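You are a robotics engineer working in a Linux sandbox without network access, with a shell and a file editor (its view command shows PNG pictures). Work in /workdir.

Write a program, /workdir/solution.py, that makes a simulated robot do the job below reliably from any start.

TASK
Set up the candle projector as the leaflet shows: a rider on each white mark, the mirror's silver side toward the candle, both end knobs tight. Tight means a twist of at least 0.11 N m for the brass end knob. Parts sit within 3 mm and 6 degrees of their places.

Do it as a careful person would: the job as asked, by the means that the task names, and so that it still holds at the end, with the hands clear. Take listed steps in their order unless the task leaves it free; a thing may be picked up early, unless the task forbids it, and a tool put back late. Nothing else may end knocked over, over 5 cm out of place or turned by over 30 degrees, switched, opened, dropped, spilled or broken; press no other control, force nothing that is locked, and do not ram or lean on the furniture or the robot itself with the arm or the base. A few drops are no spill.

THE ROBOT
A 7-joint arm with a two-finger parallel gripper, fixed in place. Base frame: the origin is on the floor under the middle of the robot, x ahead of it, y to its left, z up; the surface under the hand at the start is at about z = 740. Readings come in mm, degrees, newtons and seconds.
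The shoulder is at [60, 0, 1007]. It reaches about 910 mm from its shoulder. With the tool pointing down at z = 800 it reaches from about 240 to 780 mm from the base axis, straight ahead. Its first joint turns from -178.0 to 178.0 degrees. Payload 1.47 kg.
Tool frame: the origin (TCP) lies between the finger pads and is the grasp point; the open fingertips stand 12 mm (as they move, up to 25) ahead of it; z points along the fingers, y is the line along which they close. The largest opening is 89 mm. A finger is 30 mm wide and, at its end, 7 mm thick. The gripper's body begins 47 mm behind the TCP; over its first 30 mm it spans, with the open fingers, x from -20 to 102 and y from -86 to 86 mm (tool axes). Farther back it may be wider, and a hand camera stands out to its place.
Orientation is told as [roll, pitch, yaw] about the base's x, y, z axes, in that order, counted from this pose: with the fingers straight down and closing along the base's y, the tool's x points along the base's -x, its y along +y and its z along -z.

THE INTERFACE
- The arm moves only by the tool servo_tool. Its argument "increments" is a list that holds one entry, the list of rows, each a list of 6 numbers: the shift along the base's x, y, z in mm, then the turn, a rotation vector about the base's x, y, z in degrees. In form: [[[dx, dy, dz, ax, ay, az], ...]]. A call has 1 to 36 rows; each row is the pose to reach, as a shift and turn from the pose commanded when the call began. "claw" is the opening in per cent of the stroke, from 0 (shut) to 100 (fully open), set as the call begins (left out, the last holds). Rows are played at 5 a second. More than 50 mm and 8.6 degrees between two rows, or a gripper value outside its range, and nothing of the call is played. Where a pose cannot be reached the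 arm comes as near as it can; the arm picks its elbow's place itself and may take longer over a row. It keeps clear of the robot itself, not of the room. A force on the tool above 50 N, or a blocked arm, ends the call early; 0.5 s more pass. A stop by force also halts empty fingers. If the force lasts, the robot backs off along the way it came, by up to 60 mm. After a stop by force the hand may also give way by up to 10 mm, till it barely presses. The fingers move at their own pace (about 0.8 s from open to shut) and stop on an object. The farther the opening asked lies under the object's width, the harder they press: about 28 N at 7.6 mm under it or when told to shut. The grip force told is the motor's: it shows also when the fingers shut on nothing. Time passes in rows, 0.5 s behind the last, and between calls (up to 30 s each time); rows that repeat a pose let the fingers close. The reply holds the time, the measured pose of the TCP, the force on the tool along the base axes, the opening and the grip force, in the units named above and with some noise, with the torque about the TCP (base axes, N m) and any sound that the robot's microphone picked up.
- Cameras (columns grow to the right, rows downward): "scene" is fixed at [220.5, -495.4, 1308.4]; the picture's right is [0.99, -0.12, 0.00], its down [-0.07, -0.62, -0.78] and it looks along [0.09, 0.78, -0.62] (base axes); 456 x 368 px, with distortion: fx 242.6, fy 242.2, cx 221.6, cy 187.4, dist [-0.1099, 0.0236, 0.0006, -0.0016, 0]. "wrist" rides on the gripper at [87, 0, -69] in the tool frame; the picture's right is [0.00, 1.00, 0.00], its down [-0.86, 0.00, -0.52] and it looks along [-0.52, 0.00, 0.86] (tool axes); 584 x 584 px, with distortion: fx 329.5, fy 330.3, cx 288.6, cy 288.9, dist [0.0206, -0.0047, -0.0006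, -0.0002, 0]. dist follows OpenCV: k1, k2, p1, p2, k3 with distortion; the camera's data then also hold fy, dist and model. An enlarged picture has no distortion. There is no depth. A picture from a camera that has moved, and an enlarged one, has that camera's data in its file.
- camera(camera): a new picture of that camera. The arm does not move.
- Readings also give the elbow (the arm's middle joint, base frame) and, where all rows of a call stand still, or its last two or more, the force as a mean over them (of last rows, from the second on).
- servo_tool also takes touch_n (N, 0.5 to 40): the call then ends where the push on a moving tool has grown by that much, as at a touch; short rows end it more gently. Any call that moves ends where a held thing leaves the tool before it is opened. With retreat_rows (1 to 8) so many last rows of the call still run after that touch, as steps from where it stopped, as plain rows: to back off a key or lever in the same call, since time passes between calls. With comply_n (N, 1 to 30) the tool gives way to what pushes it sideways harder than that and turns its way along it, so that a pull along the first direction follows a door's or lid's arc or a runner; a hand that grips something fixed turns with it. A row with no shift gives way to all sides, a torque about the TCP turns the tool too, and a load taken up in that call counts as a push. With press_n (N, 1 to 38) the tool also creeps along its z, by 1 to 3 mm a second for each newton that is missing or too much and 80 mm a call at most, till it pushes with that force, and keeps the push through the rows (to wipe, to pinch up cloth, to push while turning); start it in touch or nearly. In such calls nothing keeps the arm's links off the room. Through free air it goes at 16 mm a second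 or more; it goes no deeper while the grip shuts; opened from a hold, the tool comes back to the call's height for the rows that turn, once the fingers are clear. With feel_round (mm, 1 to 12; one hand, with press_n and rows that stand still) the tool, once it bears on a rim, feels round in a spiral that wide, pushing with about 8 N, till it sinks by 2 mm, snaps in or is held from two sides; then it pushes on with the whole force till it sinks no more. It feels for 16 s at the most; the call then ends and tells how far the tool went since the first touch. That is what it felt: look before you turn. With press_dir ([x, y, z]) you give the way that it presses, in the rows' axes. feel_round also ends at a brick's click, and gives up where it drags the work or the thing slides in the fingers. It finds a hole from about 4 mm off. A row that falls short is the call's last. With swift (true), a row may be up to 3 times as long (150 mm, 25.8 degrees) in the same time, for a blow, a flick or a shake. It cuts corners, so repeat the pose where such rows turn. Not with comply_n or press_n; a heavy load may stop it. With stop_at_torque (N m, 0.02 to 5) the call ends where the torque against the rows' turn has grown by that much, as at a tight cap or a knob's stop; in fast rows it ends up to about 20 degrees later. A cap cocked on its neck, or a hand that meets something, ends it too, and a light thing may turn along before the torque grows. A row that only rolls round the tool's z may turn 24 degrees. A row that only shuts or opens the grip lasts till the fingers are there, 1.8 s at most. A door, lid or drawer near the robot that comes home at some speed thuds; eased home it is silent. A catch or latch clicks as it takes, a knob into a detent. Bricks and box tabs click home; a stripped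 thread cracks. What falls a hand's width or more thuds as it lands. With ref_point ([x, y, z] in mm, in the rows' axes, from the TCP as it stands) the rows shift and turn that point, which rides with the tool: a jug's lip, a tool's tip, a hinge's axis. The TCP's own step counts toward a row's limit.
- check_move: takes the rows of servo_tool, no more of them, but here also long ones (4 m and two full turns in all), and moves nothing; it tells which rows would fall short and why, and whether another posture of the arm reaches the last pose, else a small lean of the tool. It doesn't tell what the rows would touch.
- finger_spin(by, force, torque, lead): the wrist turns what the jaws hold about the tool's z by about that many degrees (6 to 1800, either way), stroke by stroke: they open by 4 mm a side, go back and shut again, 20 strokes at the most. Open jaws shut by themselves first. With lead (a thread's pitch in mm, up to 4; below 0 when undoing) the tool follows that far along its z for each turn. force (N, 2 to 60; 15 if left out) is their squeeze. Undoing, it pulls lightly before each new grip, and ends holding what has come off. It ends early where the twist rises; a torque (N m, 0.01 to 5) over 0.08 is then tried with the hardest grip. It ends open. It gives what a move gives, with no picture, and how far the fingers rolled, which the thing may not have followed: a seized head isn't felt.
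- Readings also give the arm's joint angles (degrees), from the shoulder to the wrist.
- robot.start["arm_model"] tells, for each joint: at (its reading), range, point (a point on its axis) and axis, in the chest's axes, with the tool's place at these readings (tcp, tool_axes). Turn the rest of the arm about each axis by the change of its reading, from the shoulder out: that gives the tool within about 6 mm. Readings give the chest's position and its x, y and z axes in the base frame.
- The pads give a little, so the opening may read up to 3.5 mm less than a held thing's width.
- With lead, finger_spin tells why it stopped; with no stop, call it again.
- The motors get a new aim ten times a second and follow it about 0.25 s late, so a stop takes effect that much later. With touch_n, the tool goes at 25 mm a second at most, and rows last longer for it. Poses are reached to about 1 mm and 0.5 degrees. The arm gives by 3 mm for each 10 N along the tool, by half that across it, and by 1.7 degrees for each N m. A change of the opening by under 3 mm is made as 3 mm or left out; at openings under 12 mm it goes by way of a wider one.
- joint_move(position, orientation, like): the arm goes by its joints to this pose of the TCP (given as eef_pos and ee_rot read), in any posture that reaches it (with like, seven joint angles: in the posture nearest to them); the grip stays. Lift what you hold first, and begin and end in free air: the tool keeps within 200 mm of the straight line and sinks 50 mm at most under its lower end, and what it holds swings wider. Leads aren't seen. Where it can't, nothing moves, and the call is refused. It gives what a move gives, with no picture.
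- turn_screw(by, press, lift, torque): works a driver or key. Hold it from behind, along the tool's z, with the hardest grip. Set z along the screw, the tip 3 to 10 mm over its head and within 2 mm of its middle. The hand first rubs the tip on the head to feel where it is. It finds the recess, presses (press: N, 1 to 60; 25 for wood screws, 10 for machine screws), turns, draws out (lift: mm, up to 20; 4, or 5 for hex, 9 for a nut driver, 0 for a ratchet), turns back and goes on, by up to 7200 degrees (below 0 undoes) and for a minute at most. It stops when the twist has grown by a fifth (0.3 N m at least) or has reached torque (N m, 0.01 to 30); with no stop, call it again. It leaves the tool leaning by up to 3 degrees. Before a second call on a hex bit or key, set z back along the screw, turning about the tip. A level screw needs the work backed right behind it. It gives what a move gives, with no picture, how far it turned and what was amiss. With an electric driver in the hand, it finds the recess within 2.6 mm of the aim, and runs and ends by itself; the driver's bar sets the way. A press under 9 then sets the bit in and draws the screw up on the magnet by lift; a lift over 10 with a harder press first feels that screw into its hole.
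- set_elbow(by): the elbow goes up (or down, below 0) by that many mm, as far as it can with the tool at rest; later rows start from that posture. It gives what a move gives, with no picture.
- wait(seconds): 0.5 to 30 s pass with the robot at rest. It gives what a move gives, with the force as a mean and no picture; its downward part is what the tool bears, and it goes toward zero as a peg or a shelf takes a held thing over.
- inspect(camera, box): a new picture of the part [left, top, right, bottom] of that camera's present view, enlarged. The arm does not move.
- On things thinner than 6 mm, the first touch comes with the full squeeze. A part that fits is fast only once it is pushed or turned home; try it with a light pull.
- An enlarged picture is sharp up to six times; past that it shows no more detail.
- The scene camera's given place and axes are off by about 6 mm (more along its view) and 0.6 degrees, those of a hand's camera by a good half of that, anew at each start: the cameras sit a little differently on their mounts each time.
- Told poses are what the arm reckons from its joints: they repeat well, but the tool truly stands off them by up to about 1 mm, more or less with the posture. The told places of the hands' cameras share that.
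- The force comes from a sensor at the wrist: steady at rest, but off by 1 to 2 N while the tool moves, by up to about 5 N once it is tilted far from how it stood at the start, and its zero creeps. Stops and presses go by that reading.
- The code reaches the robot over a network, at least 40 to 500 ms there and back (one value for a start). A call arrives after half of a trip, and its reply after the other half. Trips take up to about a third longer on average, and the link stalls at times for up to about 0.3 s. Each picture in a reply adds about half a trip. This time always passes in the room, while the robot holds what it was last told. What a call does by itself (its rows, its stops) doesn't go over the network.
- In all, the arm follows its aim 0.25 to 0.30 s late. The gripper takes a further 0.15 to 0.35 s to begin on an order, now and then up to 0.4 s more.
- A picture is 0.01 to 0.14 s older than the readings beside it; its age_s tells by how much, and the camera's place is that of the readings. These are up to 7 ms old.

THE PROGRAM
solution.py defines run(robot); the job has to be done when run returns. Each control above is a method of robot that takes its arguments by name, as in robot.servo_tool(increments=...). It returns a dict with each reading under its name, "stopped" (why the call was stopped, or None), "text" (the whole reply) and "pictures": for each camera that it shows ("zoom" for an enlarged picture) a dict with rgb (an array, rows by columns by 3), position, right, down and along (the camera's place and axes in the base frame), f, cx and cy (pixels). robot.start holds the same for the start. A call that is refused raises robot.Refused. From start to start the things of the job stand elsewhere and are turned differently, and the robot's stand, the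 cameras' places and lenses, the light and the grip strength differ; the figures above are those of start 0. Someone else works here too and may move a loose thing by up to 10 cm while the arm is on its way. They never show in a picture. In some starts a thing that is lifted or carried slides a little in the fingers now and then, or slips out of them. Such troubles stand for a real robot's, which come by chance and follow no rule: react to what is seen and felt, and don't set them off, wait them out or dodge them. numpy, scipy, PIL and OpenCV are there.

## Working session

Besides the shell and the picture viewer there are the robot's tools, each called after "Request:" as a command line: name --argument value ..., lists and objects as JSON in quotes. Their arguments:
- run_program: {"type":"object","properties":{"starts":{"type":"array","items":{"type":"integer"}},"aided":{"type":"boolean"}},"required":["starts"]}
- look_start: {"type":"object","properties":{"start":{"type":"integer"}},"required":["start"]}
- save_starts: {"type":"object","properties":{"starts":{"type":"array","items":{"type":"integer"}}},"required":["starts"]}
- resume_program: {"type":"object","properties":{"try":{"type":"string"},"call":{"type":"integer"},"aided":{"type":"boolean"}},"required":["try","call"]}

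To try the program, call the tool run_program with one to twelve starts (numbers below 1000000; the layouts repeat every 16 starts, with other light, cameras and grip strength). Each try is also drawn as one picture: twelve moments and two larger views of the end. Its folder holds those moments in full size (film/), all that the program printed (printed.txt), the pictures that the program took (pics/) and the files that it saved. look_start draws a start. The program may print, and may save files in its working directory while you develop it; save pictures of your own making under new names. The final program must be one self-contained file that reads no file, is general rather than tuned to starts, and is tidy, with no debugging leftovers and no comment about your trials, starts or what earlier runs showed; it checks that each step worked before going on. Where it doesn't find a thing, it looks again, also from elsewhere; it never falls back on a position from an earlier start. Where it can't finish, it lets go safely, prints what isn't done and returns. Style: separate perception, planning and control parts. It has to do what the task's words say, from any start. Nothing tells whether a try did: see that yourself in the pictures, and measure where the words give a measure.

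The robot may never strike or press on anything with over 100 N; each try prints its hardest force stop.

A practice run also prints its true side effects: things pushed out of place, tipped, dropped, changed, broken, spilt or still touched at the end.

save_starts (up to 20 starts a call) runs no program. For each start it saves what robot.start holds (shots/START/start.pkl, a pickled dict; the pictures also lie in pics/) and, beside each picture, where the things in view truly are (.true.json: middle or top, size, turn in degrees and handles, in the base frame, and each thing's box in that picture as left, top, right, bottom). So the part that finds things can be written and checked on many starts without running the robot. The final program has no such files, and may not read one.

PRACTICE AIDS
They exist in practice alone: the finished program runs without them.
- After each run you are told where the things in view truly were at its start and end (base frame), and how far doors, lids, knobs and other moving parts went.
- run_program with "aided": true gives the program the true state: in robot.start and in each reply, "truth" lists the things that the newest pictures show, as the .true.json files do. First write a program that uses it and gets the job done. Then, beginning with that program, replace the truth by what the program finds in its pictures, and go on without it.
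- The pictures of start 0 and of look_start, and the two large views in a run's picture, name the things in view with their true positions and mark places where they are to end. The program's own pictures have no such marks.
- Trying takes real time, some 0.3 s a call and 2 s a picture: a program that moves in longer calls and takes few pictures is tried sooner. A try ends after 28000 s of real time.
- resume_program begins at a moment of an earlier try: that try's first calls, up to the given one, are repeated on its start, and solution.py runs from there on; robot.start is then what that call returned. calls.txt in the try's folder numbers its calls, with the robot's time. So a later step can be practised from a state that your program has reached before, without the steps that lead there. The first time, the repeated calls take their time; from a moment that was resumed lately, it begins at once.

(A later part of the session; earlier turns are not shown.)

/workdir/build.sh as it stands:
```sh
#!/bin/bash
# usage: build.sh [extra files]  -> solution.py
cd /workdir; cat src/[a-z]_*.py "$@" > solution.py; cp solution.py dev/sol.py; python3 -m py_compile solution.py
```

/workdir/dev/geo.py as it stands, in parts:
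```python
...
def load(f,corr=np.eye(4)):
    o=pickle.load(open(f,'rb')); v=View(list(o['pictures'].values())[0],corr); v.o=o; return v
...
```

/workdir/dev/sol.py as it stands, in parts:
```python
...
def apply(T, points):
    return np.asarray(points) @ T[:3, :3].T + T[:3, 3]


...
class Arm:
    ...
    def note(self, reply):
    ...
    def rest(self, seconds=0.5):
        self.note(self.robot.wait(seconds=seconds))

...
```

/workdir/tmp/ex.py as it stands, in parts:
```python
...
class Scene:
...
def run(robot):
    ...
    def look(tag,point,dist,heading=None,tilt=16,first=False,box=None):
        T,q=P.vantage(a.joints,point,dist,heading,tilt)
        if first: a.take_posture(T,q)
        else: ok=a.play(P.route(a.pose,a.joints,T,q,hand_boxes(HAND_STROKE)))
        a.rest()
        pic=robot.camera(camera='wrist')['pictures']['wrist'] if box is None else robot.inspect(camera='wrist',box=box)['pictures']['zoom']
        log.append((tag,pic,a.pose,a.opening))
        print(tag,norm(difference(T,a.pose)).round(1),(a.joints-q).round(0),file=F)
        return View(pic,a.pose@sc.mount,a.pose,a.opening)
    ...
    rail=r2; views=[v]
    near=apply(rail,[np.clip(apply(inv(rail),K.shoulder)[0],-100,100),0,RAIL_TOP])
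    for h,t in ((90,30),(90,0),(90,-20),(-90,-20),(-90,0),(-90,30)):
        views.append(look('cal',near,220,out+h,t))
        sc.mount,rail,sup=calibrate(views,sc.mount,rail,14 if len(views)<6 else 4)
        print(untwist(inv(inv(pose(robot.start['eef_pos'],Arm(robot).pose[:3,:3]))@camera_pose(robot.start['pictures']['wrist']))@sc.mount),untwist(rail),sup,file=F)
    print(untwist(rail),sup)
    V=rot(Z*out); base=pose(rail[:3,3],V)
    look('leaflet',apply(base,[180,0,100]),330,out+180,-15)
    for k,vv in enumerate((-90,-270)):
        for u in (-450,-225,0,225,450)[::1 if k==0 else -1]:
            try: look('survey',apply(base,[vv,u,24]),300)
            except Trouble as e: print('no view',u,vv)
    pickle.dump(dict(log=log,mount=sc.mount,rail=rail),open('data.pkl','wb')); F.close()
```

Request:
run_program --starts '[0,5]'

```text
start 0: the program ran to its end; ended at 86 s after 56 calls; force stops 0; side effects: none; picture: runs/012_start0/film.png
truly, at the start (base frame, mm): optical rail middle [608.0, 134.0, 762.0], turned -90.0 degrees; rail rider middle [481.0, 498.0, 780.0], turned -90.0 degrees; rail rider middle [481.0, 428.0, 780.0], turned -90.0 degrees; rail rider middle [481.0, 358.0, 780.0], turned -90.0 degrees; rail rider middle [481.0, 288.0, 780.0], turned -90.0 degrees; rail rider middle [481.0, 218.0, 780.0], turned -90.0 degrees; rail rider middle [481.0, 148.0, 780.0], turned -90.0 degrees; brass candle holder middle [394.0, 263.0, 774.0], turned -90.0 degrees; beeswax stub middle [367.0, 105.0, 761.0], turned 80.0 degrees; slotted holder middle [333.0, 6.0, 766.0], turned -29.0 degrees; blue-backed mirror middle [483.0, -207.0, 781.0], turned -90.0 degrees; slotted holder middle [397.0, -47.0, 774.0], turned -90.0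 degrees; green-framed condenser middle [483.0, 33.0, 781.0], turned -90.0 degrees; slotted holder middle [314.0, -108.0, 766.0], turned 98.0 degrees; arrow transparency middle [483.0, -287.0, 781.0], turned -90.0 degrees; slotted holder middle [397.0, -207.0, 774.0], turned -90.0 degrees
truly, at the end (base frame, mm): blue-backed mirror middle [483.0, -207.0, 781.0], turned -90.0 degrees; arrow transparency middle [483.0, -287.0, 781.0], turned -90.0 degrees; slotted holder middle [397.0, -207.0, 774.0], turned -90.0 degrees; slotted holder middle [343.0, -263.0, 766.0], turned -30.0 degrees; plate rack middle [440.0, -127.0, 752.0], turned -90.0 degrees
[606.92 133.5  740.07  -0.05  -0.05 -89.84] 1.0

start 5: the program ran to its end; ended at 94 s after 56 calls; force stops 0; side effects: none; picture: runs/012_start5/film.png
truly, at the start (base frame, mm): optical rail middle [608.0, 121.0, 762.0], turned -92.0 degrees; rail rider middle [473.0, 531.0, 780.0], turned -95.0 degrees; rail rider middle [467.0, 461.0, 780.0], turned -95.0 degrees; rail rider middle [461.0, 391.0, 780.0], turned -95.0 degrees; rail rider middle [455.0, 322.0, 780.0], turned -95.0 degrees; rail rider middle [450.0, 252.0, 780.0], turned -95.0 degrees; rail rider middle [444.0, 182.0, 780.0], turned -95.0 degrees; brass candle holder middle [367.0, 304.0, 774.0], turned -95.0 degrees; beeswax stub middle [359.0, 214.0, 768.0], turned -95.0 degrees; slotted holder middle [332.0, 102.0, 766.0], turned 61.0 degrees; blue-backed mirror middle [483.0, -157.0, 781.0], turned -90.0 degrees; slotted holder middle [397.0, 3.0, 774.0], turned -90.0 degrees; green-framed condenser middle [483.0, 83.0, 781.0], turned -90.0 degrees; slotted holder middle [310.0, -183.0, 766.0], turned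 77.0 degrees; arrow transparency middle [483.0, -237.0, 781.0], turned -90.0 degrees; slotted holder middle [307.0, -92.0, 766.0], turned 172.0 degrees
truly, at the end (base frame, mm): optical rail middle [608.0, 121.0, 762.0], turned -92.0 degrees; rail rider middle [473.0, 531.0, 780.0], turned -95.0 degrees; rail rider middle [467.0, 461.0, 780.0], turned -95.0 degrees; rail rider middle [461.0, 391.0, 780.0], turned -95.0 degrees; rail rider middle [455.0, 322.0, 780.0], turned -95.0 degrees; rail rider middle [450.0, 252.0, 780.0], turned -95.0 degrees; rail rider middle [444.0, 182.0, 780.0], turned -95.0 degrees; brass candle holder middle [367.0, 304.0, 774.0], turned -95.0 degrees; beeswax stub middle [359.0, 214.0, 768.0], turned -95.0 degrees; slotted holder middle [332.0, 102.0, 766.0], turned 61.0 degrees; blue-backed mirror middle [483.0, -157.0, 781.0], turned -90.0 degrees; slotted holder middle [397.0, 3.0, 774.0], turned -90.0 degrees; green-framed condenser middle [483.0, 83.0, 781.0], turned -90.0 degrees; slotted holder middle [310.0, -183.0, 766.0], turned 77.0 degrees; arrow transparency middle [483.0, -237.0, 781.0], turned -90.0 degrees; slotted holder middle [307.0, -92.0, 766.0], turned 172.0 degrees
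[607.46 121.77 740.23   0.02  -0.   -91.66] 1.0
```

```bash
cd /workdir; cat runs/012_start0/log.txt runs/012_start5/log.txt; cat > dev/show.py <<'E'
import sys,pickle,cv2,numpy as np
d=pickle.load(open(sys.argv[1],'rb')); sel=[l for l in d['log'] if len(sys.argv)<5 or l[0] in sys.argv[4:]]
cols=int(sys.argv[2]); sc=float(sys.argv[3])
ims=[cv2.resize(l[1]['rgb'][...,::-1],None,fx=sc,fy=sc,interpolation=cv2.INTER_AREA) for l in sel]
h=max(i.shape[0] for i in ims);w=max(i.shape[1] for i in ims)
M=np.zeros(((len(ims)+cols-1)//cols*h,cols*w,3),np.uint8)
for k,i in enumerate(ims): M[k//cols*h:k//cols*h+i.shape[0],k%cols*w:k%cols*w+i.shape[1]]=i
cv2.imwrite('/workdir/tmp/m.png',M)
E
python3 dev/show.py runs/012_start5/data.pkl 5 0.62
```

```text
first 0.4 [-2.  0.  2. -0.  1.  0. -1.]
cal 0.3 [  8.   0. -10.  -0.   4.   2.  -3.]
[ 0.51 -1.04 -4.88  0.14  0.11  0.01] [607.15 133.58 739.46   0.01   0.01 -89.73] 1.0
cal 0.8 [ 11.   0. -13.  -0.   5.   0.  -3.]
[ 0.13 -1.32 -5.56  0.07  0.15  0.09] [607.17 133.57 739.99  -0.    -0.   -89.81] 1.0
cal 0.4 [ 12.   1. -14.   0.   5.  -1.  -3.]
[-0.6  -2.02 -6.02 -0.07  0.15  0.41] [607.27 133.77 740.19  -0.02  -0.02 -90.12] 1.0
cal 0.4 [ 30.   4. -34.  -1.  13.   5.  -8.]
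[-0.73 -1.73 -5.92 -0.06  0.27  0.16] [606.91 133.46 740.14  -0.04  -0.04 -89.84] 1.0
cal 0.6 [ 33.   4. -38.  -1.  16.   2. -11.]
[-0.68 -1.71 -5.82 -0.05  0.27  0.14] [606.92 133.48 740.11  -0.04  -0.05 -89.85] 1.0
cal 0.9 [ 32.   7. -42.   2.  24.  -6. -15.]
[-0.62 -1.74 -5.76 -0.05  0.26  0.12] [606.92 133.5  740.07  -0.05  -0.05 -89.84] 1.0
leaflet 1.1 [-4. -0.  6.  0. -3. -0.  2.]
survey 1.0 [ 10.   1. -16.  -1.   8.   2.  -5.]
survey 0.6 [ 5.  0. -5. -0.  2.  0. -1.]
survey 0.7 [-6.  0.  7.  0. -2. -0.  1.]
survey 0.9 [-9.  0. 13.  0. -6. -1.  3.]
survey 0.5 [-6.  0.  9. -0. -6. -0.  3.]
survey 0.4 [-13.   1.  16.  -0.  -7.  -1.   4.]
survey 0.7 [-11.  -0.  11.   0.   1.  -0.  -0.]
survey 0.8 [ 7. -0. -7.  0. -3. -1.  3.]
survey 0.4 [ 32.  -3. -29.   0.  -9.  -1.   9.]
survey 0.7 [ 44.   3. -47.  -0.   5.   1.  -4.]
first 0.6 [-3.  0.  3. -0.  1. -0. -0.]
cal 0.7 [ 7.  1. -9. -1.  3.  2. -2.]
[-3.92  2.1  -7.55  0.   -0.06 -0.12] [607.83 122.05 739.17   0.01   0.01 -91.95] 1.0
cal 1.0 [ 11.   0. -12.   0.   4.  -0.  -3.]
[-4.05  2.25 -8.38 -0.01 -0.01 -0.14] [607.79 121.88 739.97   0.01   0.01 -91.92] 1.0
cal 0.5 [ 11.   1. -13.   0.   5.  -1.  -3.]
[-3.93  2.01 -8.96 -0.08  0.   -0.26] [607.67 121.88 740.4    0.02   0.01 -91.8 ] 1.0
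cal 1.1 [ 30.   3. -34.  -1.  12.   5.  -8.]
[-3.97  1.98 -9.02 -0.15  0.09 -0.47] [607.33 121.68 740.37   0.01  -0.01 -91.56] 1.0
cal 0.8 [ 33.   4. -37.  -0.  15.   1. -10.]
[-3.96  1.95 -8.89 -0.13  0.06 -0.4 ] [607.44 121.75 740.28   0.01  -0.   -91.64] 1.0
cal 0.7 [ 32.   7. -41.   1.  23.  -5. -15.]
[-3.94  1.9  -8.84 -0.13  0.05 -0.39] [607.46 121.77 740.23   0.02  -0.   -91.66] 1.0
leaflet 0.8 [-3.  0.  6. -0. -4.  1.  2.]
survey 0.6 [ 10.   1. -15.  -1.   8.   2.  -4.]
survey 1.4 [ 4.  0. -5.  0.  1. -0. -1.]
survey 1.0 [-6.  0.  8. -0. -2. -0.  2.]
survey 0.9 [-9.  1. 13.  0. -6. -1.  4.]
survey 0.4 [-5.  0.  8.  0. -6. -0.  3.]
survey 0.9 [-15.   1.  18.   1.  -9.  -1.   5.]
survey 1.8 [-14.   0.  14.  -0.   0.   0.   0.]
survey 0.7 [ 7.  0. -6.  0. -3. -1.  3.]
survey 0.5 [ 32.  -3. -29.   0.  -9.  -1.   9.]
survey 0.7 [ 44.   3. -47.  -1.   6.   2.  -5.]
```

View /workdir/tmp/m.png

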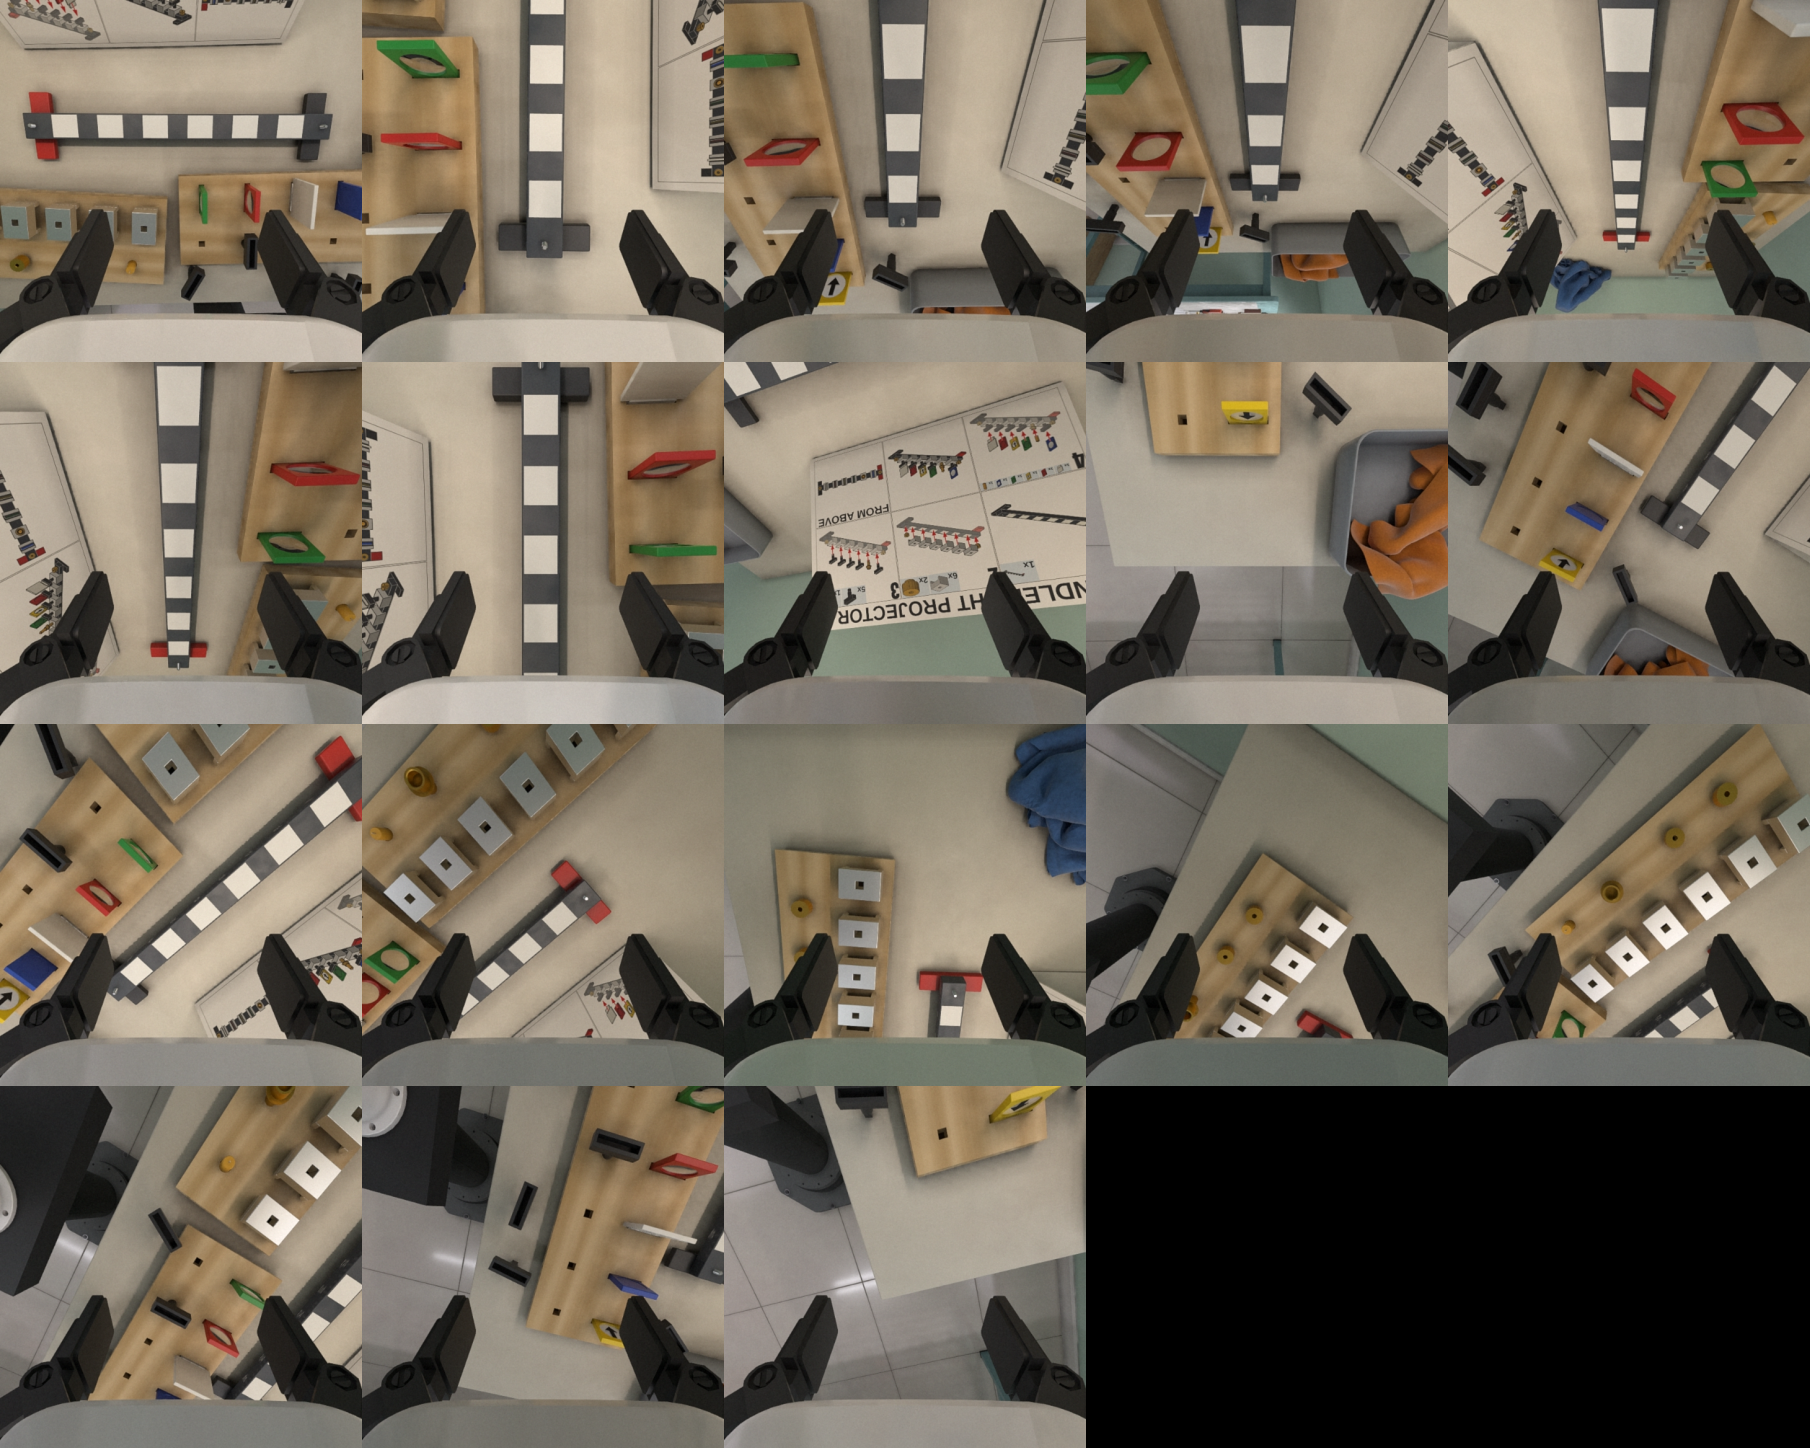

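```bash
cd /workdir; python3 - <<'E'
p='tmp/ex.py'; s=open(p).read()
s=s.replace("""        a.rest()
""","""        if abs(a.joints-q).max()>8:
            j=a.joints; t0=a.text.split('\\n')[0]; a.note(robot.set_elbow(by=150)); print('   elbow',(j-q).round(0),(a.joints-q).round(0),t0,a.text.split('\\n')[0],a.stopped,[l for l in a.text.split('\\n') if not l.startswith(('time','eef','ee_rot','wrist_','grip','joint','elbow:','chest','mean'))],file=F)
        a.rest()
""")
s=s.replace("look('leaflet',apply(base,[180,0,100]),330,out+180,-15)","look('leaflet',apply(base,[150,0,70]),330,out+180,-15,box=[120,60,464,330])")
open(p,'w').write(s)
E
./build.sh tmp/ex.py
```

```text
(no output)
```

Request:
run_program --starts '[1,2,3,4,6,7,8,9,10,11,12,13]'

```text
start 1: the program ran to its end; ended at 107 s after 66 calls; force stops 0; side effects: none; picture: runs/013_start1/film.png
truly, at the start (base frame, mm): optical rail middle [609.0, 248.0, 762.0], turned -90.0 degrees; rail rider middle [494.0, 652.0, 780.0], turned -91.0 degrees; rail rider middle [493.0, 582.0, 780.0], turned -91.0 degrees; rail rider middle [492.0, 512.0, 780.0], turned -91.0 degrees; rail rider middle [491.0, 442.0, 780.0], turned -91.0 degrees; rail rider middle [490.0, 372.0, 780.0], turned -91.0 degrees; rail rider middle [489.0, 302.0, 780.0], turned -91.0 degrees; brass candle holder middle [404.0, 418.0, 774.0], turned -91.0 degrees; beeswax stub middle [343.0, 251.0, 761.0], turned 75.0 degrees; slotted holder middle [397.0, 183.0, 774.0], turned -90.0 degrees; blue-backed mirror middle [483.0, -57.0, 781.0], turned -90.0 degrees; slotted holder middle [397.0, 103.0, 774.0], turned -90.0 degrees; green-framed condenser middle [483.0, 183.0, 781.0], turned -90.0 degrees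; slotted holder middle [311.0, 57.0, 766.0], turned 34.0 degrees; arrow transparency middle [483.0, -137.0, 781.0], turned -90.0 degrees; slotted holder middle [340.0, -154.0, 766.0], turned -49.0 degrees
truly, at the end (base frame, mm): optical rail middle [609.0, 248.0, 762.0], turned -90.0 degrees; rail rider middle [494.0, 652.0, 780.0], turned -91.0 degrees; rail rider middle [493.0, 582.0, 780.0], turned -91.0 degrees; rail rider middle [492.0, 512.0, 780.0], turned -91.0 degrees; rail rider middle [491.0, 442.0, 780.0], turned -91.0 degrees; rail rider middle [490.0, 372.0, 780.0], turned -91.0 degrees; rail rider middle [489.0, 302.0, 780.0], turned -91.0 degrees; brass candle holder middle [404.0, 418.0, 774.0], turned -91.0 degrees; beeswax stub middle [343.0, 251.0, 761.0], turned 75.0 degrees; slotted holder middle [397.0, 183.0, 774.0], turned -90.0 degrees; blue-backed mirror middle [483.0, -57.0, 781.0], turned -90.0 degrees; slotted holder middle [397.0, 103.0, 774.0], turned -90.0 degrees; green-framed condenser middle [483.0, 183.0, 781.0], turned -90.0 degrees; slotted holder middle [311.0, 57.0, 766.0], turned 34.0 degrees; arrow transparency middle [483.0, -137.0, 781.0], turned -90.0 degrees; slotted holder middle [340.0, -154.0, 766.0], turned -49.0 degrees
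[609.88 248.12 740.22   0.08   0.07 -90.16] 0.9925925925925926

start 2: the program ran to its end; ended at 97 s after 68 calls; force stops 0; side effects: none; picture: runs/013_start2/film.png
truly, at the start (base frame, mm): optical rail middle [461.0, 570.0, 762.0], turned 136.0 degrees; rail rider middle [77.0, 760.0, 780.0], turned -45.0 degrees; rail rider middle [127.0, 711.0, 780.0], turned -45.0 degrees; rail rider middle [176.0, 661.0, 780.0], turned -45.0 degrees; rail rider middle [226.0, 612.0, 780.0], turned -45.0 degrees; rail rider middle [275.0, 562.0, 780.0], turned -45.0 degrees; rail rider middle [325.0, 513.0, 780.0], turned -45.0 degrees; brass candle holder middle [182.0, 532.0, 774.0], turned -45.0 degrees; beeswax stub middle [199.0, 424.0, 761.0], turned 142.0 degrees; slotted holder middle [328.0, 375.0, 774.0], turned -45.0 degrees; blue-backed mirror middle [559.0, 266.0, 781.0], turned -45.0 degrees; slotted holder middle [385.0, 318.0, 774.0], turned -45.0 degrees; green-framed condenser middle [389.0, 436.0, 781.0], turned -45.0 degrees; slotted holder middle [492.0, 76.0, 766.0], turned -97.0 degrees; arrow transparency middle [615.0, 209.0, 781.0], turned -45.0 degrees; slotted holder middle [419.0, 156.0, 766.0], turned -99.0 degrees
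truly, at the end (base frame, mm): optical rail middle [461.0, 570.0, 762.0], turned 136.0 degrees; rail rider middle [77.0, 760.0, 780.0], turned -45.0 degrees; rail rider middle [127.0, 711.0, 780.0], turned -45.0 degrees; rail rider middle [176.0, 661.0, 780.0], turned -45.0 degrees; rail rider middle [226.0, 612.0, 780.0], turned -45.0 degrees; rail rider middle [275.0, 562.0, 780.0], turned -45.0 degrees; rail rider middle [325.0, 513.0, 780.0], turned -45.0 degrees; brass candle holder middle [182.0, 532.0, 774.0], turned -45.0 degrees; beeswax stub middle [199.0, 424.0, 761.0], turned 142.0 degrees; slotted holder middle [328.0, 375.0, 774.0], turned -45.0 degrees; blue-backed mirror middle [559.0, 266.0, 781.0], turned -45.0 degrees; slotted holder middle [385.0, 318.0, 774.0], turned -45.0 degrees; green-framed condenser middle [389.0, 436.0, 781.0], turned -45.0 degrees; slotted holder middle [492.0, 76.0, 766.0], turned -97.0 degrees; arrow transparency middle [615.0, 209.0, 781.0], turned -45.0 degrees; slotted holder middle [419.0, 156.0, 766.0], turned -99.0 degrees
[460.64 570.39 740.06  -0.03  -0.04 136.47] 1.0

start 3: the program ran to its end; ended at 106 s after 66 calls; force stops 0; side effects: none; picture: runs/013_start3/film.png
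truly, at the start (base frame, mm): optical rail middle [361.0, 571.0, 762.0], turned -45.0 degrees; rail rider middle [-9.0, 769.0, 780.0], turned -44.0 degrees; rail rider middle [41.0, 720.0, 780.0], turned -44.0 degrees; rail rider middle [91.0, 671.0, 780.0], turned -44.0 degrees; rail rider middle [141.0, 622.0, 780.0], turned -44.0 degrees; rail rider middle [191.0, 573.0, 780.0], turned -44.0 degrees; rail rider middle [241.0, 524.0, 780.0], turned -44.0 degrees; brass candle holder middle [98.0, 542.0, 774.0], turned -44.0 degrees; beeswax stub middle [188.0, 401.0, 761.0], turned -149.0 degrees; slotted holder middle [218.0, 342.0, 766.0], turned -15.0 degrees; blue-backed mirror middle [488.0, 266.0, 781.0], turned -45.0 degrees; slotted holder middle [314.0, 318.0, 774.0], turned -45.0 degrees; green-framed condenser middle [318.0, 436.0, 781.0], turned -45.0 degrees; slotted holder middle [382.0, 132.0, 766.0], turned -64.0 degrees; arrow transparency middle [544.0, 209.0, 781.0], turned -45.0 degrees; slotted holder middle [284.0, 218.0, 766.0], turned -43.0 degrees
truly, at the end (base frame, mm): optical rail middle [361.0, 571.0, 762.0], turned -45.0 degrees; rail rider middle [-9.0, 769.0, 780.0], turned -44.0 degrees; rail rider middle [41.0, 720.0, 780.0], turned -44.0 degrees; rail rider middle [91.0, 671.0, 780.0], turned -44.0 degrees; rail rider middle [141.0, 622.0, 780.0], turned -44.0 degrees; rail rider middle [191.0, 573.0, 780.0], turned -44.0 degrees; rail rider middle [241.0, 524.0, 780.0], turned -44.0 degrees; brass candle holder middle [98.0, 542.0, 774.0], turned -44.0 degrees; slotted holder middle [218.0, 342.0, 766.0], turned -15.0 degrees; blue-backed mirror middle [488.0, 266.0, 781.0], turned -45.0 degrees; slotted holder middle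 [314.0, 318.0, 774.0], turned -45.0 degrees; green-framed condenser middle [318.0, 436.0, 781.0], turned -45.0 degrees; slotted holder middle [382.0, 132.0, 766.0], turned -64.0 degrees; arrow transparency middle [544.0, 209.0, 781.0], turned -45.0 degrees; slotted holder middle [284.0, 218.0, 766.0], turned -43.0 degrees; red-framed objective middle [375.0, 379.0, 781.0], turned -45.0 degrees
[361.48 570.54 740.18  -0.    -0.03 -44.97] 1.0

start 4: the program ran to its end; ended at 92 s after 67 calls; force stops 0; side effects: none; picture: runs/013_start4/film.png
truly, at the start (base frame, mm): optical rail middle [629.0, 12.0, 762.0], turned -91.0 degrees; rail rider middle [481.0, 448.0, 780.0], turned -90.0 degrees; rail rider middle [481.0, 378.0, 780.0], turned -90.0 degrees; rail rider middle [481.0, 308.0, 780.0], turned -90.0 degrees; rail rider middle [481.0, 238.0, 780.0], turned -90.0 degrees; rail rider middle [481.0, 168.0, 780.0], turned -90.0 degrees; rail rider middle [481.0, 98.0, 780.0], turned -90.0 degrees; brass candle holder middle [394.0, 213.0, 774.0], turned -90.0 degrees; beeswax stub middle [344.0, 144.0, 761.0], turned -75.0 degrees; slotted holder middle [330.0, -2.0, 766.0], turned 57.0 degrees; blue-backed mirror middle [483.0, -257.0, 781.0], turned -90.0 degrees; slotted holder middle [397.0, -97.0, 774.0], turned -90.0 degrees; green-framed condenser middle [483.0, -17.0, 781.0], turned -90.0 degrees; slotted holder middle [302.0, -194.0, 766.0], turned 85.0 degrees; arrow transparency middle [483.0, -337.0, 781.0], turned -90.0 degrees; slotted holder middle [346.0, -273.0, 766.0], turned 88.0 degrees
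truly, at the end (base frame, mm): optical rail middle [629.0, 12.0, 762.0], turned -91.0 degrees; brass candle holder middle [394.0, 213.0, 774.0], turned -90.0 degrees; slotted holder middle [330.0, -2.0, 766.0], turned 57.0 degrees; blue-backed mirror middle [483.0, -257.0, 781.0], turned -90.0 degrees; slotted holder middle [397.0, -97.0, 774.0], turned -90.0 degrees; green-framed condenser middle [483.0, -17.0, 781.0], turned -90.0 degrees; slotted holder middle [302.0, -194.0, 766.0], turned 85.0 degrees; arrow transparency middle [483.0, -337.0, 781.0], turned -90.0 degrees; slotted holder middle [346.0, -273.0, 766.0], turned 88.0 degrees; red-framed objective middle [483.0, -97.0, 781.0], turned -90.0 degrees; slotted holder middle [397.0, -337.0, 774.0], turned -90.0 degrees; white target middle [483.0, -177.0, 785.0], turned -90.0 degrees; plate rack middle [440.0, -177.0, 752.0], turned -90.0 degrees; polishing cloth middle [729.0, -486.0, 773.0], its own corners [[713.0, -372.0, 745.0], [768.0, -460.0, 745.0], [802.0, -553.0, 708.0], [643.0, -469.0, 750.0]], 18% lying open; rag tub middle [749.0, -449.0, 775.0], turned -90.0 degrees
[629.33  11.84 740.17   0.03   0.02 -90.9 ] 1.0

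start 6: the program ran to its end; ended at 100 s after 68 calls; force stops 0; side effects: none; picture: runs/013_start6/film.png
truly, at the start (base frame, mm): optical rail middle [361.0, 571.0, 762.0], turned -45.0 degrees; rail rider middle [-17.0, 754.0, 780.0], turned -43.0 degrees; rail rider middle [34.0, 706.0, 780.0], turned -43.0 degrees; rail rider middle [85.0, 658.0, 780.0], turned -43.0 degrees; rail rider middle [136.0, 610.0, 780.0], turned -43.0 degrees; rail rider middle [187.0, 562.0, 780.0], turned -43.0 degrees; rail rider middle [237.0, 514.0, 780.0], turned -43.0 degrees; brass candle holder middle [94.0, 529.0, 774.0], turned -43.0 degrees; beeswax stub middle [57.0, 458.0, 748.0], turned 120.0 degrees; slotted holder middle [221.0, 318.0, 766.0], turned 46.0 degrees; blue-backed mirror middle [488.0, 266.0, 781.0], turned -45.0 degrees; slotted holder middle [314.0, 318.0, 774.0], turned -45.0 degrees; green-framed condenser middle [318.0, 436.0, 781.0], turned -45.0 degrees; slotted holder middle [324.0, 173.0, 766.0], turned 87.0 degrees; arrow transparency middle [544.0, 209.0, 781.0], turned -45.0 degrees; slotted holder middle [598.0, 307.0, 766.0], turned -61.0 degrees
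truly, at the end (base frame, mm): optical rail middle [361.0, 571.0, 762.0], turned -45.0 degrees; rail rider middle [-17.0, 754.0, 780.0], turned -43.0 degrees; rail rider middle [34.0, 706.0, 780.0], turned -43.0 degrees; rail rider middle [85.0, 658.0, 780.0], turned -43.0 degrees; rail rider middle [136.0, 610.0, 780.0], turned -43.0 degrees; rail rider middle [187.0, 562.0, 780.0], turned -43.0 degrees; rail rider middle [237.0, 514.0, 780.0], turned -43.0 degrees; brass candle holder middle [94.0, 529.0, 774.0], turned -43.0 degrees; beeswax stub middle [57.0, 458.0, 748.0], turned 120.0 degrees; slotted holder middle [221.0, 318.0, 766.0], turned 46.0 degrees; blue-backed mirror middle [488.0, 266.0, 781.0], turned -45.0 degrees; slotted holder middle [314.0, 318.0, 774.0], turned -45.0 degrees; green-framed condenser middle [318.0, 436.0, 781.0], turned -45.0 degrees; slotted holder middle [324.0, 173.0, 766.0], turned 87.0 degrees; arrow transparency middle [544.0, 209.0, 781.0], turned -45.0 degrees; slotted holder middle [598.0, 307.0, 766.0], turned -61.0 degrees
[361.55 570.36 740.19  -0.01  -0.03 -45.15] 1.0

start 7: the program ran to its end; ended at 106 s after 68 calls; force stops 0; side effects: none; picture: runs/013_start7/film.png
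truly, at the start (base frame, mm): optical rail middle [598.0, 153.0, 762.0], turned -90.0 degrees; rail rider middle [481.0, 548.0, 780.0], turned -90.0 degrees; rail rider middle [481.0, 478.0, 780.0], turned -90.0 degrees; rail rider middle [481.0, 408.0, 780.0], turned -90.0 degrees; rail rider middle [481.0, 338.0, 780.0], turned -90.0 degrees; rail rider middle [481.0, 268.0, 780.0], turned -90.0 degrees; rail rider middle [481.0, 198.0, 780.0], turned -90.0 degrees; brass candle holder middle [394.0, 313.0, 774.0], turned -90.0 degrees; beeswax stub middle [387.0, 146.0, 761.0], turned -117.0 degrees; slotted holder middle [347.0, 64.0, 766.0], turned -33.0 degrees; blue-backed mirror middle [483.0, -157.0, 781.0], turned -90.0 degrees; slotted holder middle [343.0, 3.0, 766.0], turned 114.0 degrees; green-framed condenser middle [483.0, 83.0, 781.0], turned -90.0 degrees; slotted holder middle [322.0, -77.0, 766.0], turned -170.0 degrees; arrow transparency middle [483.0, -237.0, 781.0], turned -90.0 degrees; slotted holder middle [578.0, -209.0, 766.0], turned -73.0 degrees
truly, at the end (base frame, mm): optical rail middle [598.0, 153.0, 762.0], turned -90.0 degrees; rail rider middle [481.0, 548.0, 780.0], turned -90.0 degrees; rail rider middle [481.0, 478.0, 780.0], turned -90.0 degrees; rail rider middle [481.0, 408.0, 780.0], turned -90.0 degrees; rail rider middle [481.0, 338.0, 780.0], turned -90.0 degrees; rail rider middle [481.0, 268.0, 780.0], turned -90.0 degrees; rail rider middle [481.0, 198.0, 780.0], turned -90.0 degrees; brass candle holder middle [394.0, 313.0, 774.0], turned -90.0 degrees; beeswax stub middle [387.0, 146.0, 761.0], turned -117.0 degrees; slotted holder middle [347.0, 64.0, 766.0], turned -33.0 degrees; blue-backed mirror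 middle [483.0, -157.0, 781.0], turned -90.0 degrees; slotted holder middle [343.0, 3.0, 766.0], turned 114.0 degrees; green-framed condenser middle [483.0, 83.0, 781.0], turned -90.0 degrees; slotted holder middle [322.0, -77.0, 766.0], turned -170.0 degrees; arrow transparency middle [483.0, -237.0, 781.0], turned -90.0 degrees; slotted holder middle [578.0, -209.0, 766.0], turned -73.0 degrees
[597.59 151.4  740.01  -0.04  -0.05 -90.36] 1.0

start 8: the program ran to its end; ended at 109 s after 71 calls; force stops 0; side effects: none; picture: runs/013_start8/film.png
truly, at the start (base frame, mm): optical rail middle [609.0, 148.0, 762.0], turned -90.0 degrees; rail rider middle [481.0, 548.0, 780.0], turned -90.0 degrees; rail rider middle [481.0, 478.0, 780.0], turned -90.0 degrees; rail rider middle [481.0, 408.0, 780.0], turned -90.0 degrees; rail rider middle [481.0, 338.0, 780.0], turned -90.0 degrees; rail rider middle [481.0, 268.0, 780.0], turned -90.0 degrees; rail rider middle [481.0, 198.0, 780.0], turned -90.0 degrees; brass candle holder middle [394.0, 313.0, 774.0], turned -90.0 degrees; beeswax stub middle [343.0, 170.0, 761.0], turned -1.0 degrees; slotted holder middle [431.0, 88.0, 774.0], turned -102.0 degrees; blue-backed mirror middle [465.0, -165.0, 781.0], turned -102.0 degrees; slotted holder middle [415.0, 10.0, 774.0], turned -102.0 degrees; green-framed condenser middle [515.0, 70.0, 781.0], turned -102.0 degrees; slotted holder middle [287.0, -168.0, 749.0], turned 159.0 degrees; arrow transparency middle [449.0, -243.0, 781.0], turned -102.0 degrees; slotted holder middle [310.0, -35.0, 749.0], turned 160.0 degrees
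truly, at the end (base frame, mm): optical rail middle [609.0, 148.0, 762.0], turned -90.0 degrees; brass candle holder middle [394.0, 313.0, 774.0], turned -90.0 degrees; beeswax stub middle [343.0, 170.0, 761.0], turned -1.0 degrees; slotted holder middle [287.0, -168.0, 749.0], turned 159.0 degrees; arrow transparency middle [449.0, -243.0, 781.0], turned -102.0 degrees; slotted holder middle [310.0, -35.0, 749.0], turned 160.0 degrees; slotted holder middle [557.0, -217.0, 766.0], turned 110.0 degrees; plate rack middle [440.0, -77.0, 752.0], turned -102.0 degrees; polishing cloth middle [729.0, -386.0, 773.0], its own corners [[713.0, -272.0, 745.0], [768.0, -360.0, 745.0], [802.0, -453.0, 708.0], [643.0, -369.0, 750.0]], 18% lying open
[609.05 147.54 740.05   0.03  -0.02 -89.97] 1.0

start 9: the program ran to its end; ended at 103 s after 66 calls; force stops 0; side effects: none; picture: runs/013_start9/film.png
truly, at the start (base frame, mm): optical rail middle [609.0, 248.0, 762.0], turned -90.0 degrees; rail rider middle [481.0, 648.0, 780.0], turned -90.0 degrees; rail rider middle [481.0, 578.0, 780.0], turned -90.0 degrees; rail rider middle [481.0, 508.0, 780.0], turned -90.0 degrees; rail rider middle [481.0, 438.0, 780.0], turned -90.0 degrees; rail rider middle [481.0, 368.0, 780.0], turned -90.0 degrees; rail rider middle [481.0, 298.0, 780.0], turned -90.0 degrees; brass candle holder middle [394.0, 413.0, 774.0], turned -90.0 degrees; beeswax stub middle [335.0, 370.0, 761.0], turned 73.0 degrees; slotted holder middle [397.0, 183.0, 774.0], turned -90.0 degrees; blue-backed mirror middle [483.0, -57.0, 781.0], turned -90.0 degrees; slotted holder middle [397.0, 103.0, 774.0], turned -90.0 degrees; green-framed condenser middle [483.0, 183.0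, 781.0], turned -90.0 degrees; slotted holder middle [314.0, -47.0, 766.0], turned -2.0 degrees; arrow transparency middle [483.0, -137.0, 781.0], turned -90.0 degrees; slotted holder middle [562.0, -115.0, 766.0], turned -10.0 degrees
truly, at the end (base frame, mm): optical rail middle [609.0, 248.0, 762.0], turned -90.0 degrees; rail rider middle [481.0, 648.0, 780.0], turned -90.0 degrees; rail rider middle [481.0, 578.0, 780.0], turned -90.0 degrees; rail rider middle [481.0, 508.0, 780.0], turned -90.0 degrees; rail rider middle [481.0, 438.0, 780.0], turned -90.0 degrees; rail rider middle [481.0, 368.0, 780.0], turned -90.0 degrees; rail rider middle [481.0, 298.0, 780.0], turned -90.0 degrees; brass candle holder middle [394.0, 413.0, 774.0], turned -90.0 degrees; beeswax stub middle [335.0, 370.0, 761.0], turned 73.0 degrees; slotted holder middle [397.0, 183.0, 774.0], turned -90.0 degrees; blue-backed mirror middle [483.0, -57.0, 781.0], turned -90.0 degrees; slotted holder middle [397.0, 103.0, 774.0], turned -90.0 degrees; green-framed condenser middle [483.0, 183.0, 781.0], turned -90.0 degrees; slotted holder middle [314.0, -47.0, 766.0], turned -2.0 degrees; arrow transparency middle [483.0, -137.0, 781.0], turned -90.0 degrees; slotted holder middle [562.0, -115.0, 766.0], turned -10.0 degrees
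[608.88 247.91 740.35  -0.03  -0.04 -89.93] 1.0

start 10: the program ran to its end; ended at 112 s after 67 calls; force stops 0; side effects: none; picture: runs/013_start10/film.png
truly, at the start (base frame, mm): optical rail middle [397.0, 606.0, 762.0], turned -45.0 degrees; rail rider middle [35.0, 796.0, 780.0], turned -45.0 degrees; rail rider middle [84.0, 747.0, 780.0], turned -45.0 degrees; rail rider middle [134.0, 698.0, 780.0], turned -45.0 degrees; rail rider middle [184.0, 649.0, 780.0], turned -45.0 degrees; rail rider middle [234.0, 600.0, 780.0], turned -45.0 degrees; rail rider middle [284.0, 550.0, 780.0], turned -45.0 degrees; brass candle holder middle [107.0, 528.0, 766.0], turned 140.0 degrees; beeswax stub middle [205.0, 506.0, 768.0], turned -45.0 degrees; slotted holder middle [293.0, 410.0, 774.0], turned -45.0 degrees; blue-backed mirror middle [523.0, 301.0, 781.0], turned -45.0 degrees; slotted holder middle [349.0, 354.0, 774.0], turned -45.0 degrees; green-framed condenser middle [353.0, 471.0, 781.0], turned -45.0 degrees; slotted holder middle [473.0, 113.0, 766.0], turned -114.0 degrees; arrow transparency middle [580.0, 245.0, 781.0], turned -45.0 degrees; slotted holder middle [633.0, 325.0, 766.0], turned 142.0 degrees
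truly, at the end (base frame, mm): optical rail middle [397.0, 606.0, 762.0], turned -45.0 degrees; rail rider middle [35.0, 796.0, 780.0], turned -45.0 degrees; rail rider middle [84.0, 747.0, 780.0], turned -45.0 degrees; rail rider middle [134.0, 698.0, 780.0], turned -45.0 degrees; rail rider middle [184.0, 649.0, 780.0], turned -45.0 degrees; rail rider middle [234.0, 600.0, 780.0], turned -45.0 degrees; rail rider middle [284.0, 550.0, 780.0], turned -45.0 degrees; brass candle holder middle [107.0, 528.0, 766.0], turned 140.0 degrees; slotted holder middle [293.0, 410.0, 774.0], turned -45.0 degrees; blue-backed mirror middle [523.0, 301.0, 781.0], turned -45.0 degrees; slotted holder middle [349.0, 354.0, 774.0], turned -45.0 degrees; green-framed condenser middle [353.0, 471.0, 781.0], turned -45.0 degrees; slotted holder middle [473.0, 113.0, 766.0], turned -114.0 degrees; arrow transparency middle [580.0, 245.0, 781.0], turned -45.0 degrees; slotted holder middle [633.0, 325.0, 766.0], turned 142.0 degrees; red-framed objective middle [410.0, 414.0, 781.0], turned -45.0 degrees
[396.61 605.84 740.36   0.01  -0.04 -44.87] 1.0

start 11: the program ran to its end; ended at 105 s after 70 calls; force stops 0; side effects: none; picture: runs/013_start11/film.png
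truly, at the start (base frame, mm): optical rail middle [609.0, 98.0, 762.0], turned -90.0 degrees; rail rider middle [486.0, 493.0, 780.0], turned -89.0 degrees; rail rider middle [487.0, 423.0, 780.0], turned -89.0 degrees; rail rider middle [489.0, 353.0, 780.0], turned -89.0 degrees; rail rider middle [490.0, 283.0, 780.0], turned -89.0 degrees; rail rider middle [491.0, 213.0, 780.0], turned -89.0 degrees; rail rider middle [492.0, 143.0, 780.0], turned -89.0 degrees; brass candle holder middle [403.0, 256.0, 774.0], turned -89.0 degrees; beeswax stub middle [334.0, 219.0, 761.0], turned 10.0 degrees; slotted holder middle [330.0, 129.0, 766.0], turned -3.0 degrees; blue-backed mirror middle [483.0, -207.0, 781.0], turned -90.0 degrees; slotted holder middle [397.0, -47.0, 774.0], turned -90.0 degrees; green-framed condenser middle [483.0, 33.0, 781.0], turned -90.0 degrees; slotted holder middle [562.0, -259.0, 766.0], turned -124.0 degrees; arrow transparency middle [483.0, -287.0, 781.0], turned -90.0 degrees; slotted holder middle [327.0, -290.0, 749.0], turned -125.0 degrees
truly, at the end (base frame, mm): optical rail middle [609.0, 98.0, 762.0], turned -90.0 degrees; rail rider middle [486.0, 493.0, 780.0], turned -89.0 degrees; rail rider middle [487.0, 423.0, 780.0], turned -89.0 degrees; rail rider middle [489.0, 353.0, 780.0], turned -89.0 degrees; brass candle holder middle [403.0, 256.0, 774.0], turned -89.0 degrees; slotted holder middle [562.0, -259.0, 766.0], turned -124.0 degrees; arrow transparency middle [483.0, -287.0, 781.0], turned -90.0 degrees; slotted holder middle [327.0, -290.0, 749.0], turned -125.0 degrees; slotted holder middle [311.0, -185.0, 766.0], turned -117.0 degrees; brass end knob middle [400.0, 446.0, 773.0], turned -89.0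 degrees; brass end knob middle [401.0, 366.0, 773.0], turned -89.0 degrees; plate rack middle [440.0, -127.0, 752.0], turned -90.0 degrees
[609.11  97.36 740.7   -0.02  -0.05 -90.15] 1.0

start 12: the program ran to its end; ended at 93 s after 65 calls; force stops 0; side effects: none; picture: runs/013_start12/film.png
truly, at the start (base frame, mm): optical rail middle [658.0, 198.0, 762.0], turned -90.0 degrees; rail rider middle [531.0, 598.0, 780.0], turned -90.0 degrees; rail rider middle [531.0, 528.0, 780.0], turned -90.0 degrees; rail rider middle [531.0, 458.0, 780.0], turned -90.0 degrees; rail rider middle [531.0, 388.0, 780.0], turned -90.0 degrees; rail rider middle [531.0, 318.0, 780.0], turned -90.0 degrees; rail rider middle [531.0, 248.0, 780.0], turned -90.0 degrees; brass candle holder middle [444.0, 363.0, 774.0], turned -90.0 degrees; beeswax stub middle [396.0, 266.0, 761.0], turned 25.0 degrees; slotted holder middle [361.0, 161.0, 749.0], turned -3.0 degrees; blue-backed mirror middle [533.0, -107.0, 781.0], turned -90.0 degrees; slotted holder middle [447.0, 53.0, 774.0], turned -90.0 degrees; green-framed condenser middle [533.0, 133.0, 781.0], turned -90.0 degrees; slotted holder middle [351.0, -11.0, 766.0], turned -103.0 degrees; arrow transparency middle [533.0, -187.0, 781.0], turned -90.0 degrees; slotted holder middle [447.0, -107.0, 774.0], turned -90.0 degrees
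truly, at the end (base frame, mm): optical rail middle [658.0, 198.0, 762.0], turned -90.0 degrees; rail rider middle [531.0, 598.0, 780.0], turned -90.0 degrees; rail rider middle [531.0, 528.0, 780.0], turned -90.0 degrees; rail rider middle [531.0, 458.0, 780.0], turned -90.0 degrees; rail rider middle [531.0, 388.0, 780.0], turned -90.0 degrees; rail rider middle [531.0, 318.0, 780.0], turned -90.0 degrees; rail rider middle [531.0, 248.0, 780.0], turned -90.0 degrees; brass candle holder middle [444.0, 363.0, 774.0], turned -90.0 degrees; beeswax stub middle [396.0, 266.0, 761.0], turned 25.0 degrees; slotted holder middle [361.0, 161.0, 749.0], turned -3.0 degrees; blue-backed mirror middle [533.0, -107.0, 781.0], turned -90.0 degrees; slotted holder middle [447.0, 53.0, 774.0], turned -90.0 degrees; green-framed condenser middle [533.0, 133.0, 781.0], turned -90.0 degrees; slotted holder middle [351.0, -11.0, 766.0], turned -103.0 degrees; arrow transparency middle [533.0, -187.0, 781.0], turned -90.0 degrees; slotted holder middle [447.0, -107.0, 774.0], turned -90.0 degrees
[657.41 198.22 739.91  -0.02  -0.01 -90.18] 1.0

start 13: the program ran to its end; ended at 100 s after 71 calls; force stops 0; side effects: none; picture: runs/013_start13/film.png
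truly, at the start (base frame, mm): optical rail middle [609.0, 98.0, 762.0], turned -90.0 degrees; rail rider middle [485.0, 483.0, 780.0], turned -89.0 degrees; rail rider middle [486.0, 413.0, 780.0], turned -89.0 degrees; rail rider middle [487.0, 343.0, 780.0], turned -89.0 degrees; rail rider middle [488.0, 273.0, 780.0], turned -89.0 degrees; rail rider middle [490.0, 203.0, 780.0], turned -89.0 degrees; rail rider middle [491.0, 133.0, 780.0], turned -89.0 degrees; brass candle holder middle [402.0, 247.0, 774.0], turned -89.0 degrees; beeswax stub middle [345.0, 167.0, 761.0], turned 165.0 degrees; slotted holder middle [386.0, 31.0, 774.0], turned -87.0 degrees; blue-backed mirror middle [484.0, -204.0, 781.0], turned -87.0 degrees; slotted holder middle [390.0, -49.0, 774.0], turned -87.0 degrees; green-framed condenser middle [471.0, 35.0, 781.0], turned -87.0 degrees; slotted holder middle [334.0, -140.0, 766.0], turned -129.0 degrees; arrow transparency middle [489.0, -284.0, 781.0], turned -87.0 degrees; slotted holder middle [398.0, -209.0, 774.0], turned -87.0 degrees
truly, at the end (base frame, mm): optical rail middle [609.0, 98.0, 762.0], turned -90.0 degrees; rail rider middle [485.0, 483.0, 780.0], turned -89.0 degrees; rail rider middle [486.0, 413.0, 780.0], turned -89.0 degrees; rail rider middle [487.0, 343.0, 780.0], turned -89.0 degrees; rail rider middle [488.0, 273.0, 780.0], turned -89.0 degrees; rail rider middle [490.0, 203.0, 780.0], turned -89.0 degrees; rail rider middle [491.0, 133.0, 780.0], turned -89.0 degrees; brass candle holder middle [402.0, 247.0, 774.0], turned -89.0 degrees; slotted holder middle [386.0, 31.0, 774.0], turned -87.0 degrees; blue-backed mirror middle [484.0, -204.0, 781.0], turned -87.0 degrees; slotted holder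 middle [390.0, -49.0, 774.0], turned -87.0 degrees; green-framed condenser middle [471.0, 35.0, 781.0], turned -87.0 degrees; slotted holder middle [334.0, -140.0, 766.0], turned -129.0 degrees; arrow transparency middle [489.0, -284.0, 781.0], turned -87.0 degrees; slotted holder middle [398.0, -209.0, 774.0], turned -87.0 degrees; red-framed objective middle [476.0, -45.0, 781.0], turned -87.0 degrees
[608.41  96.94 739.8   -0.04  -0.03 -89.92] 1.0
```

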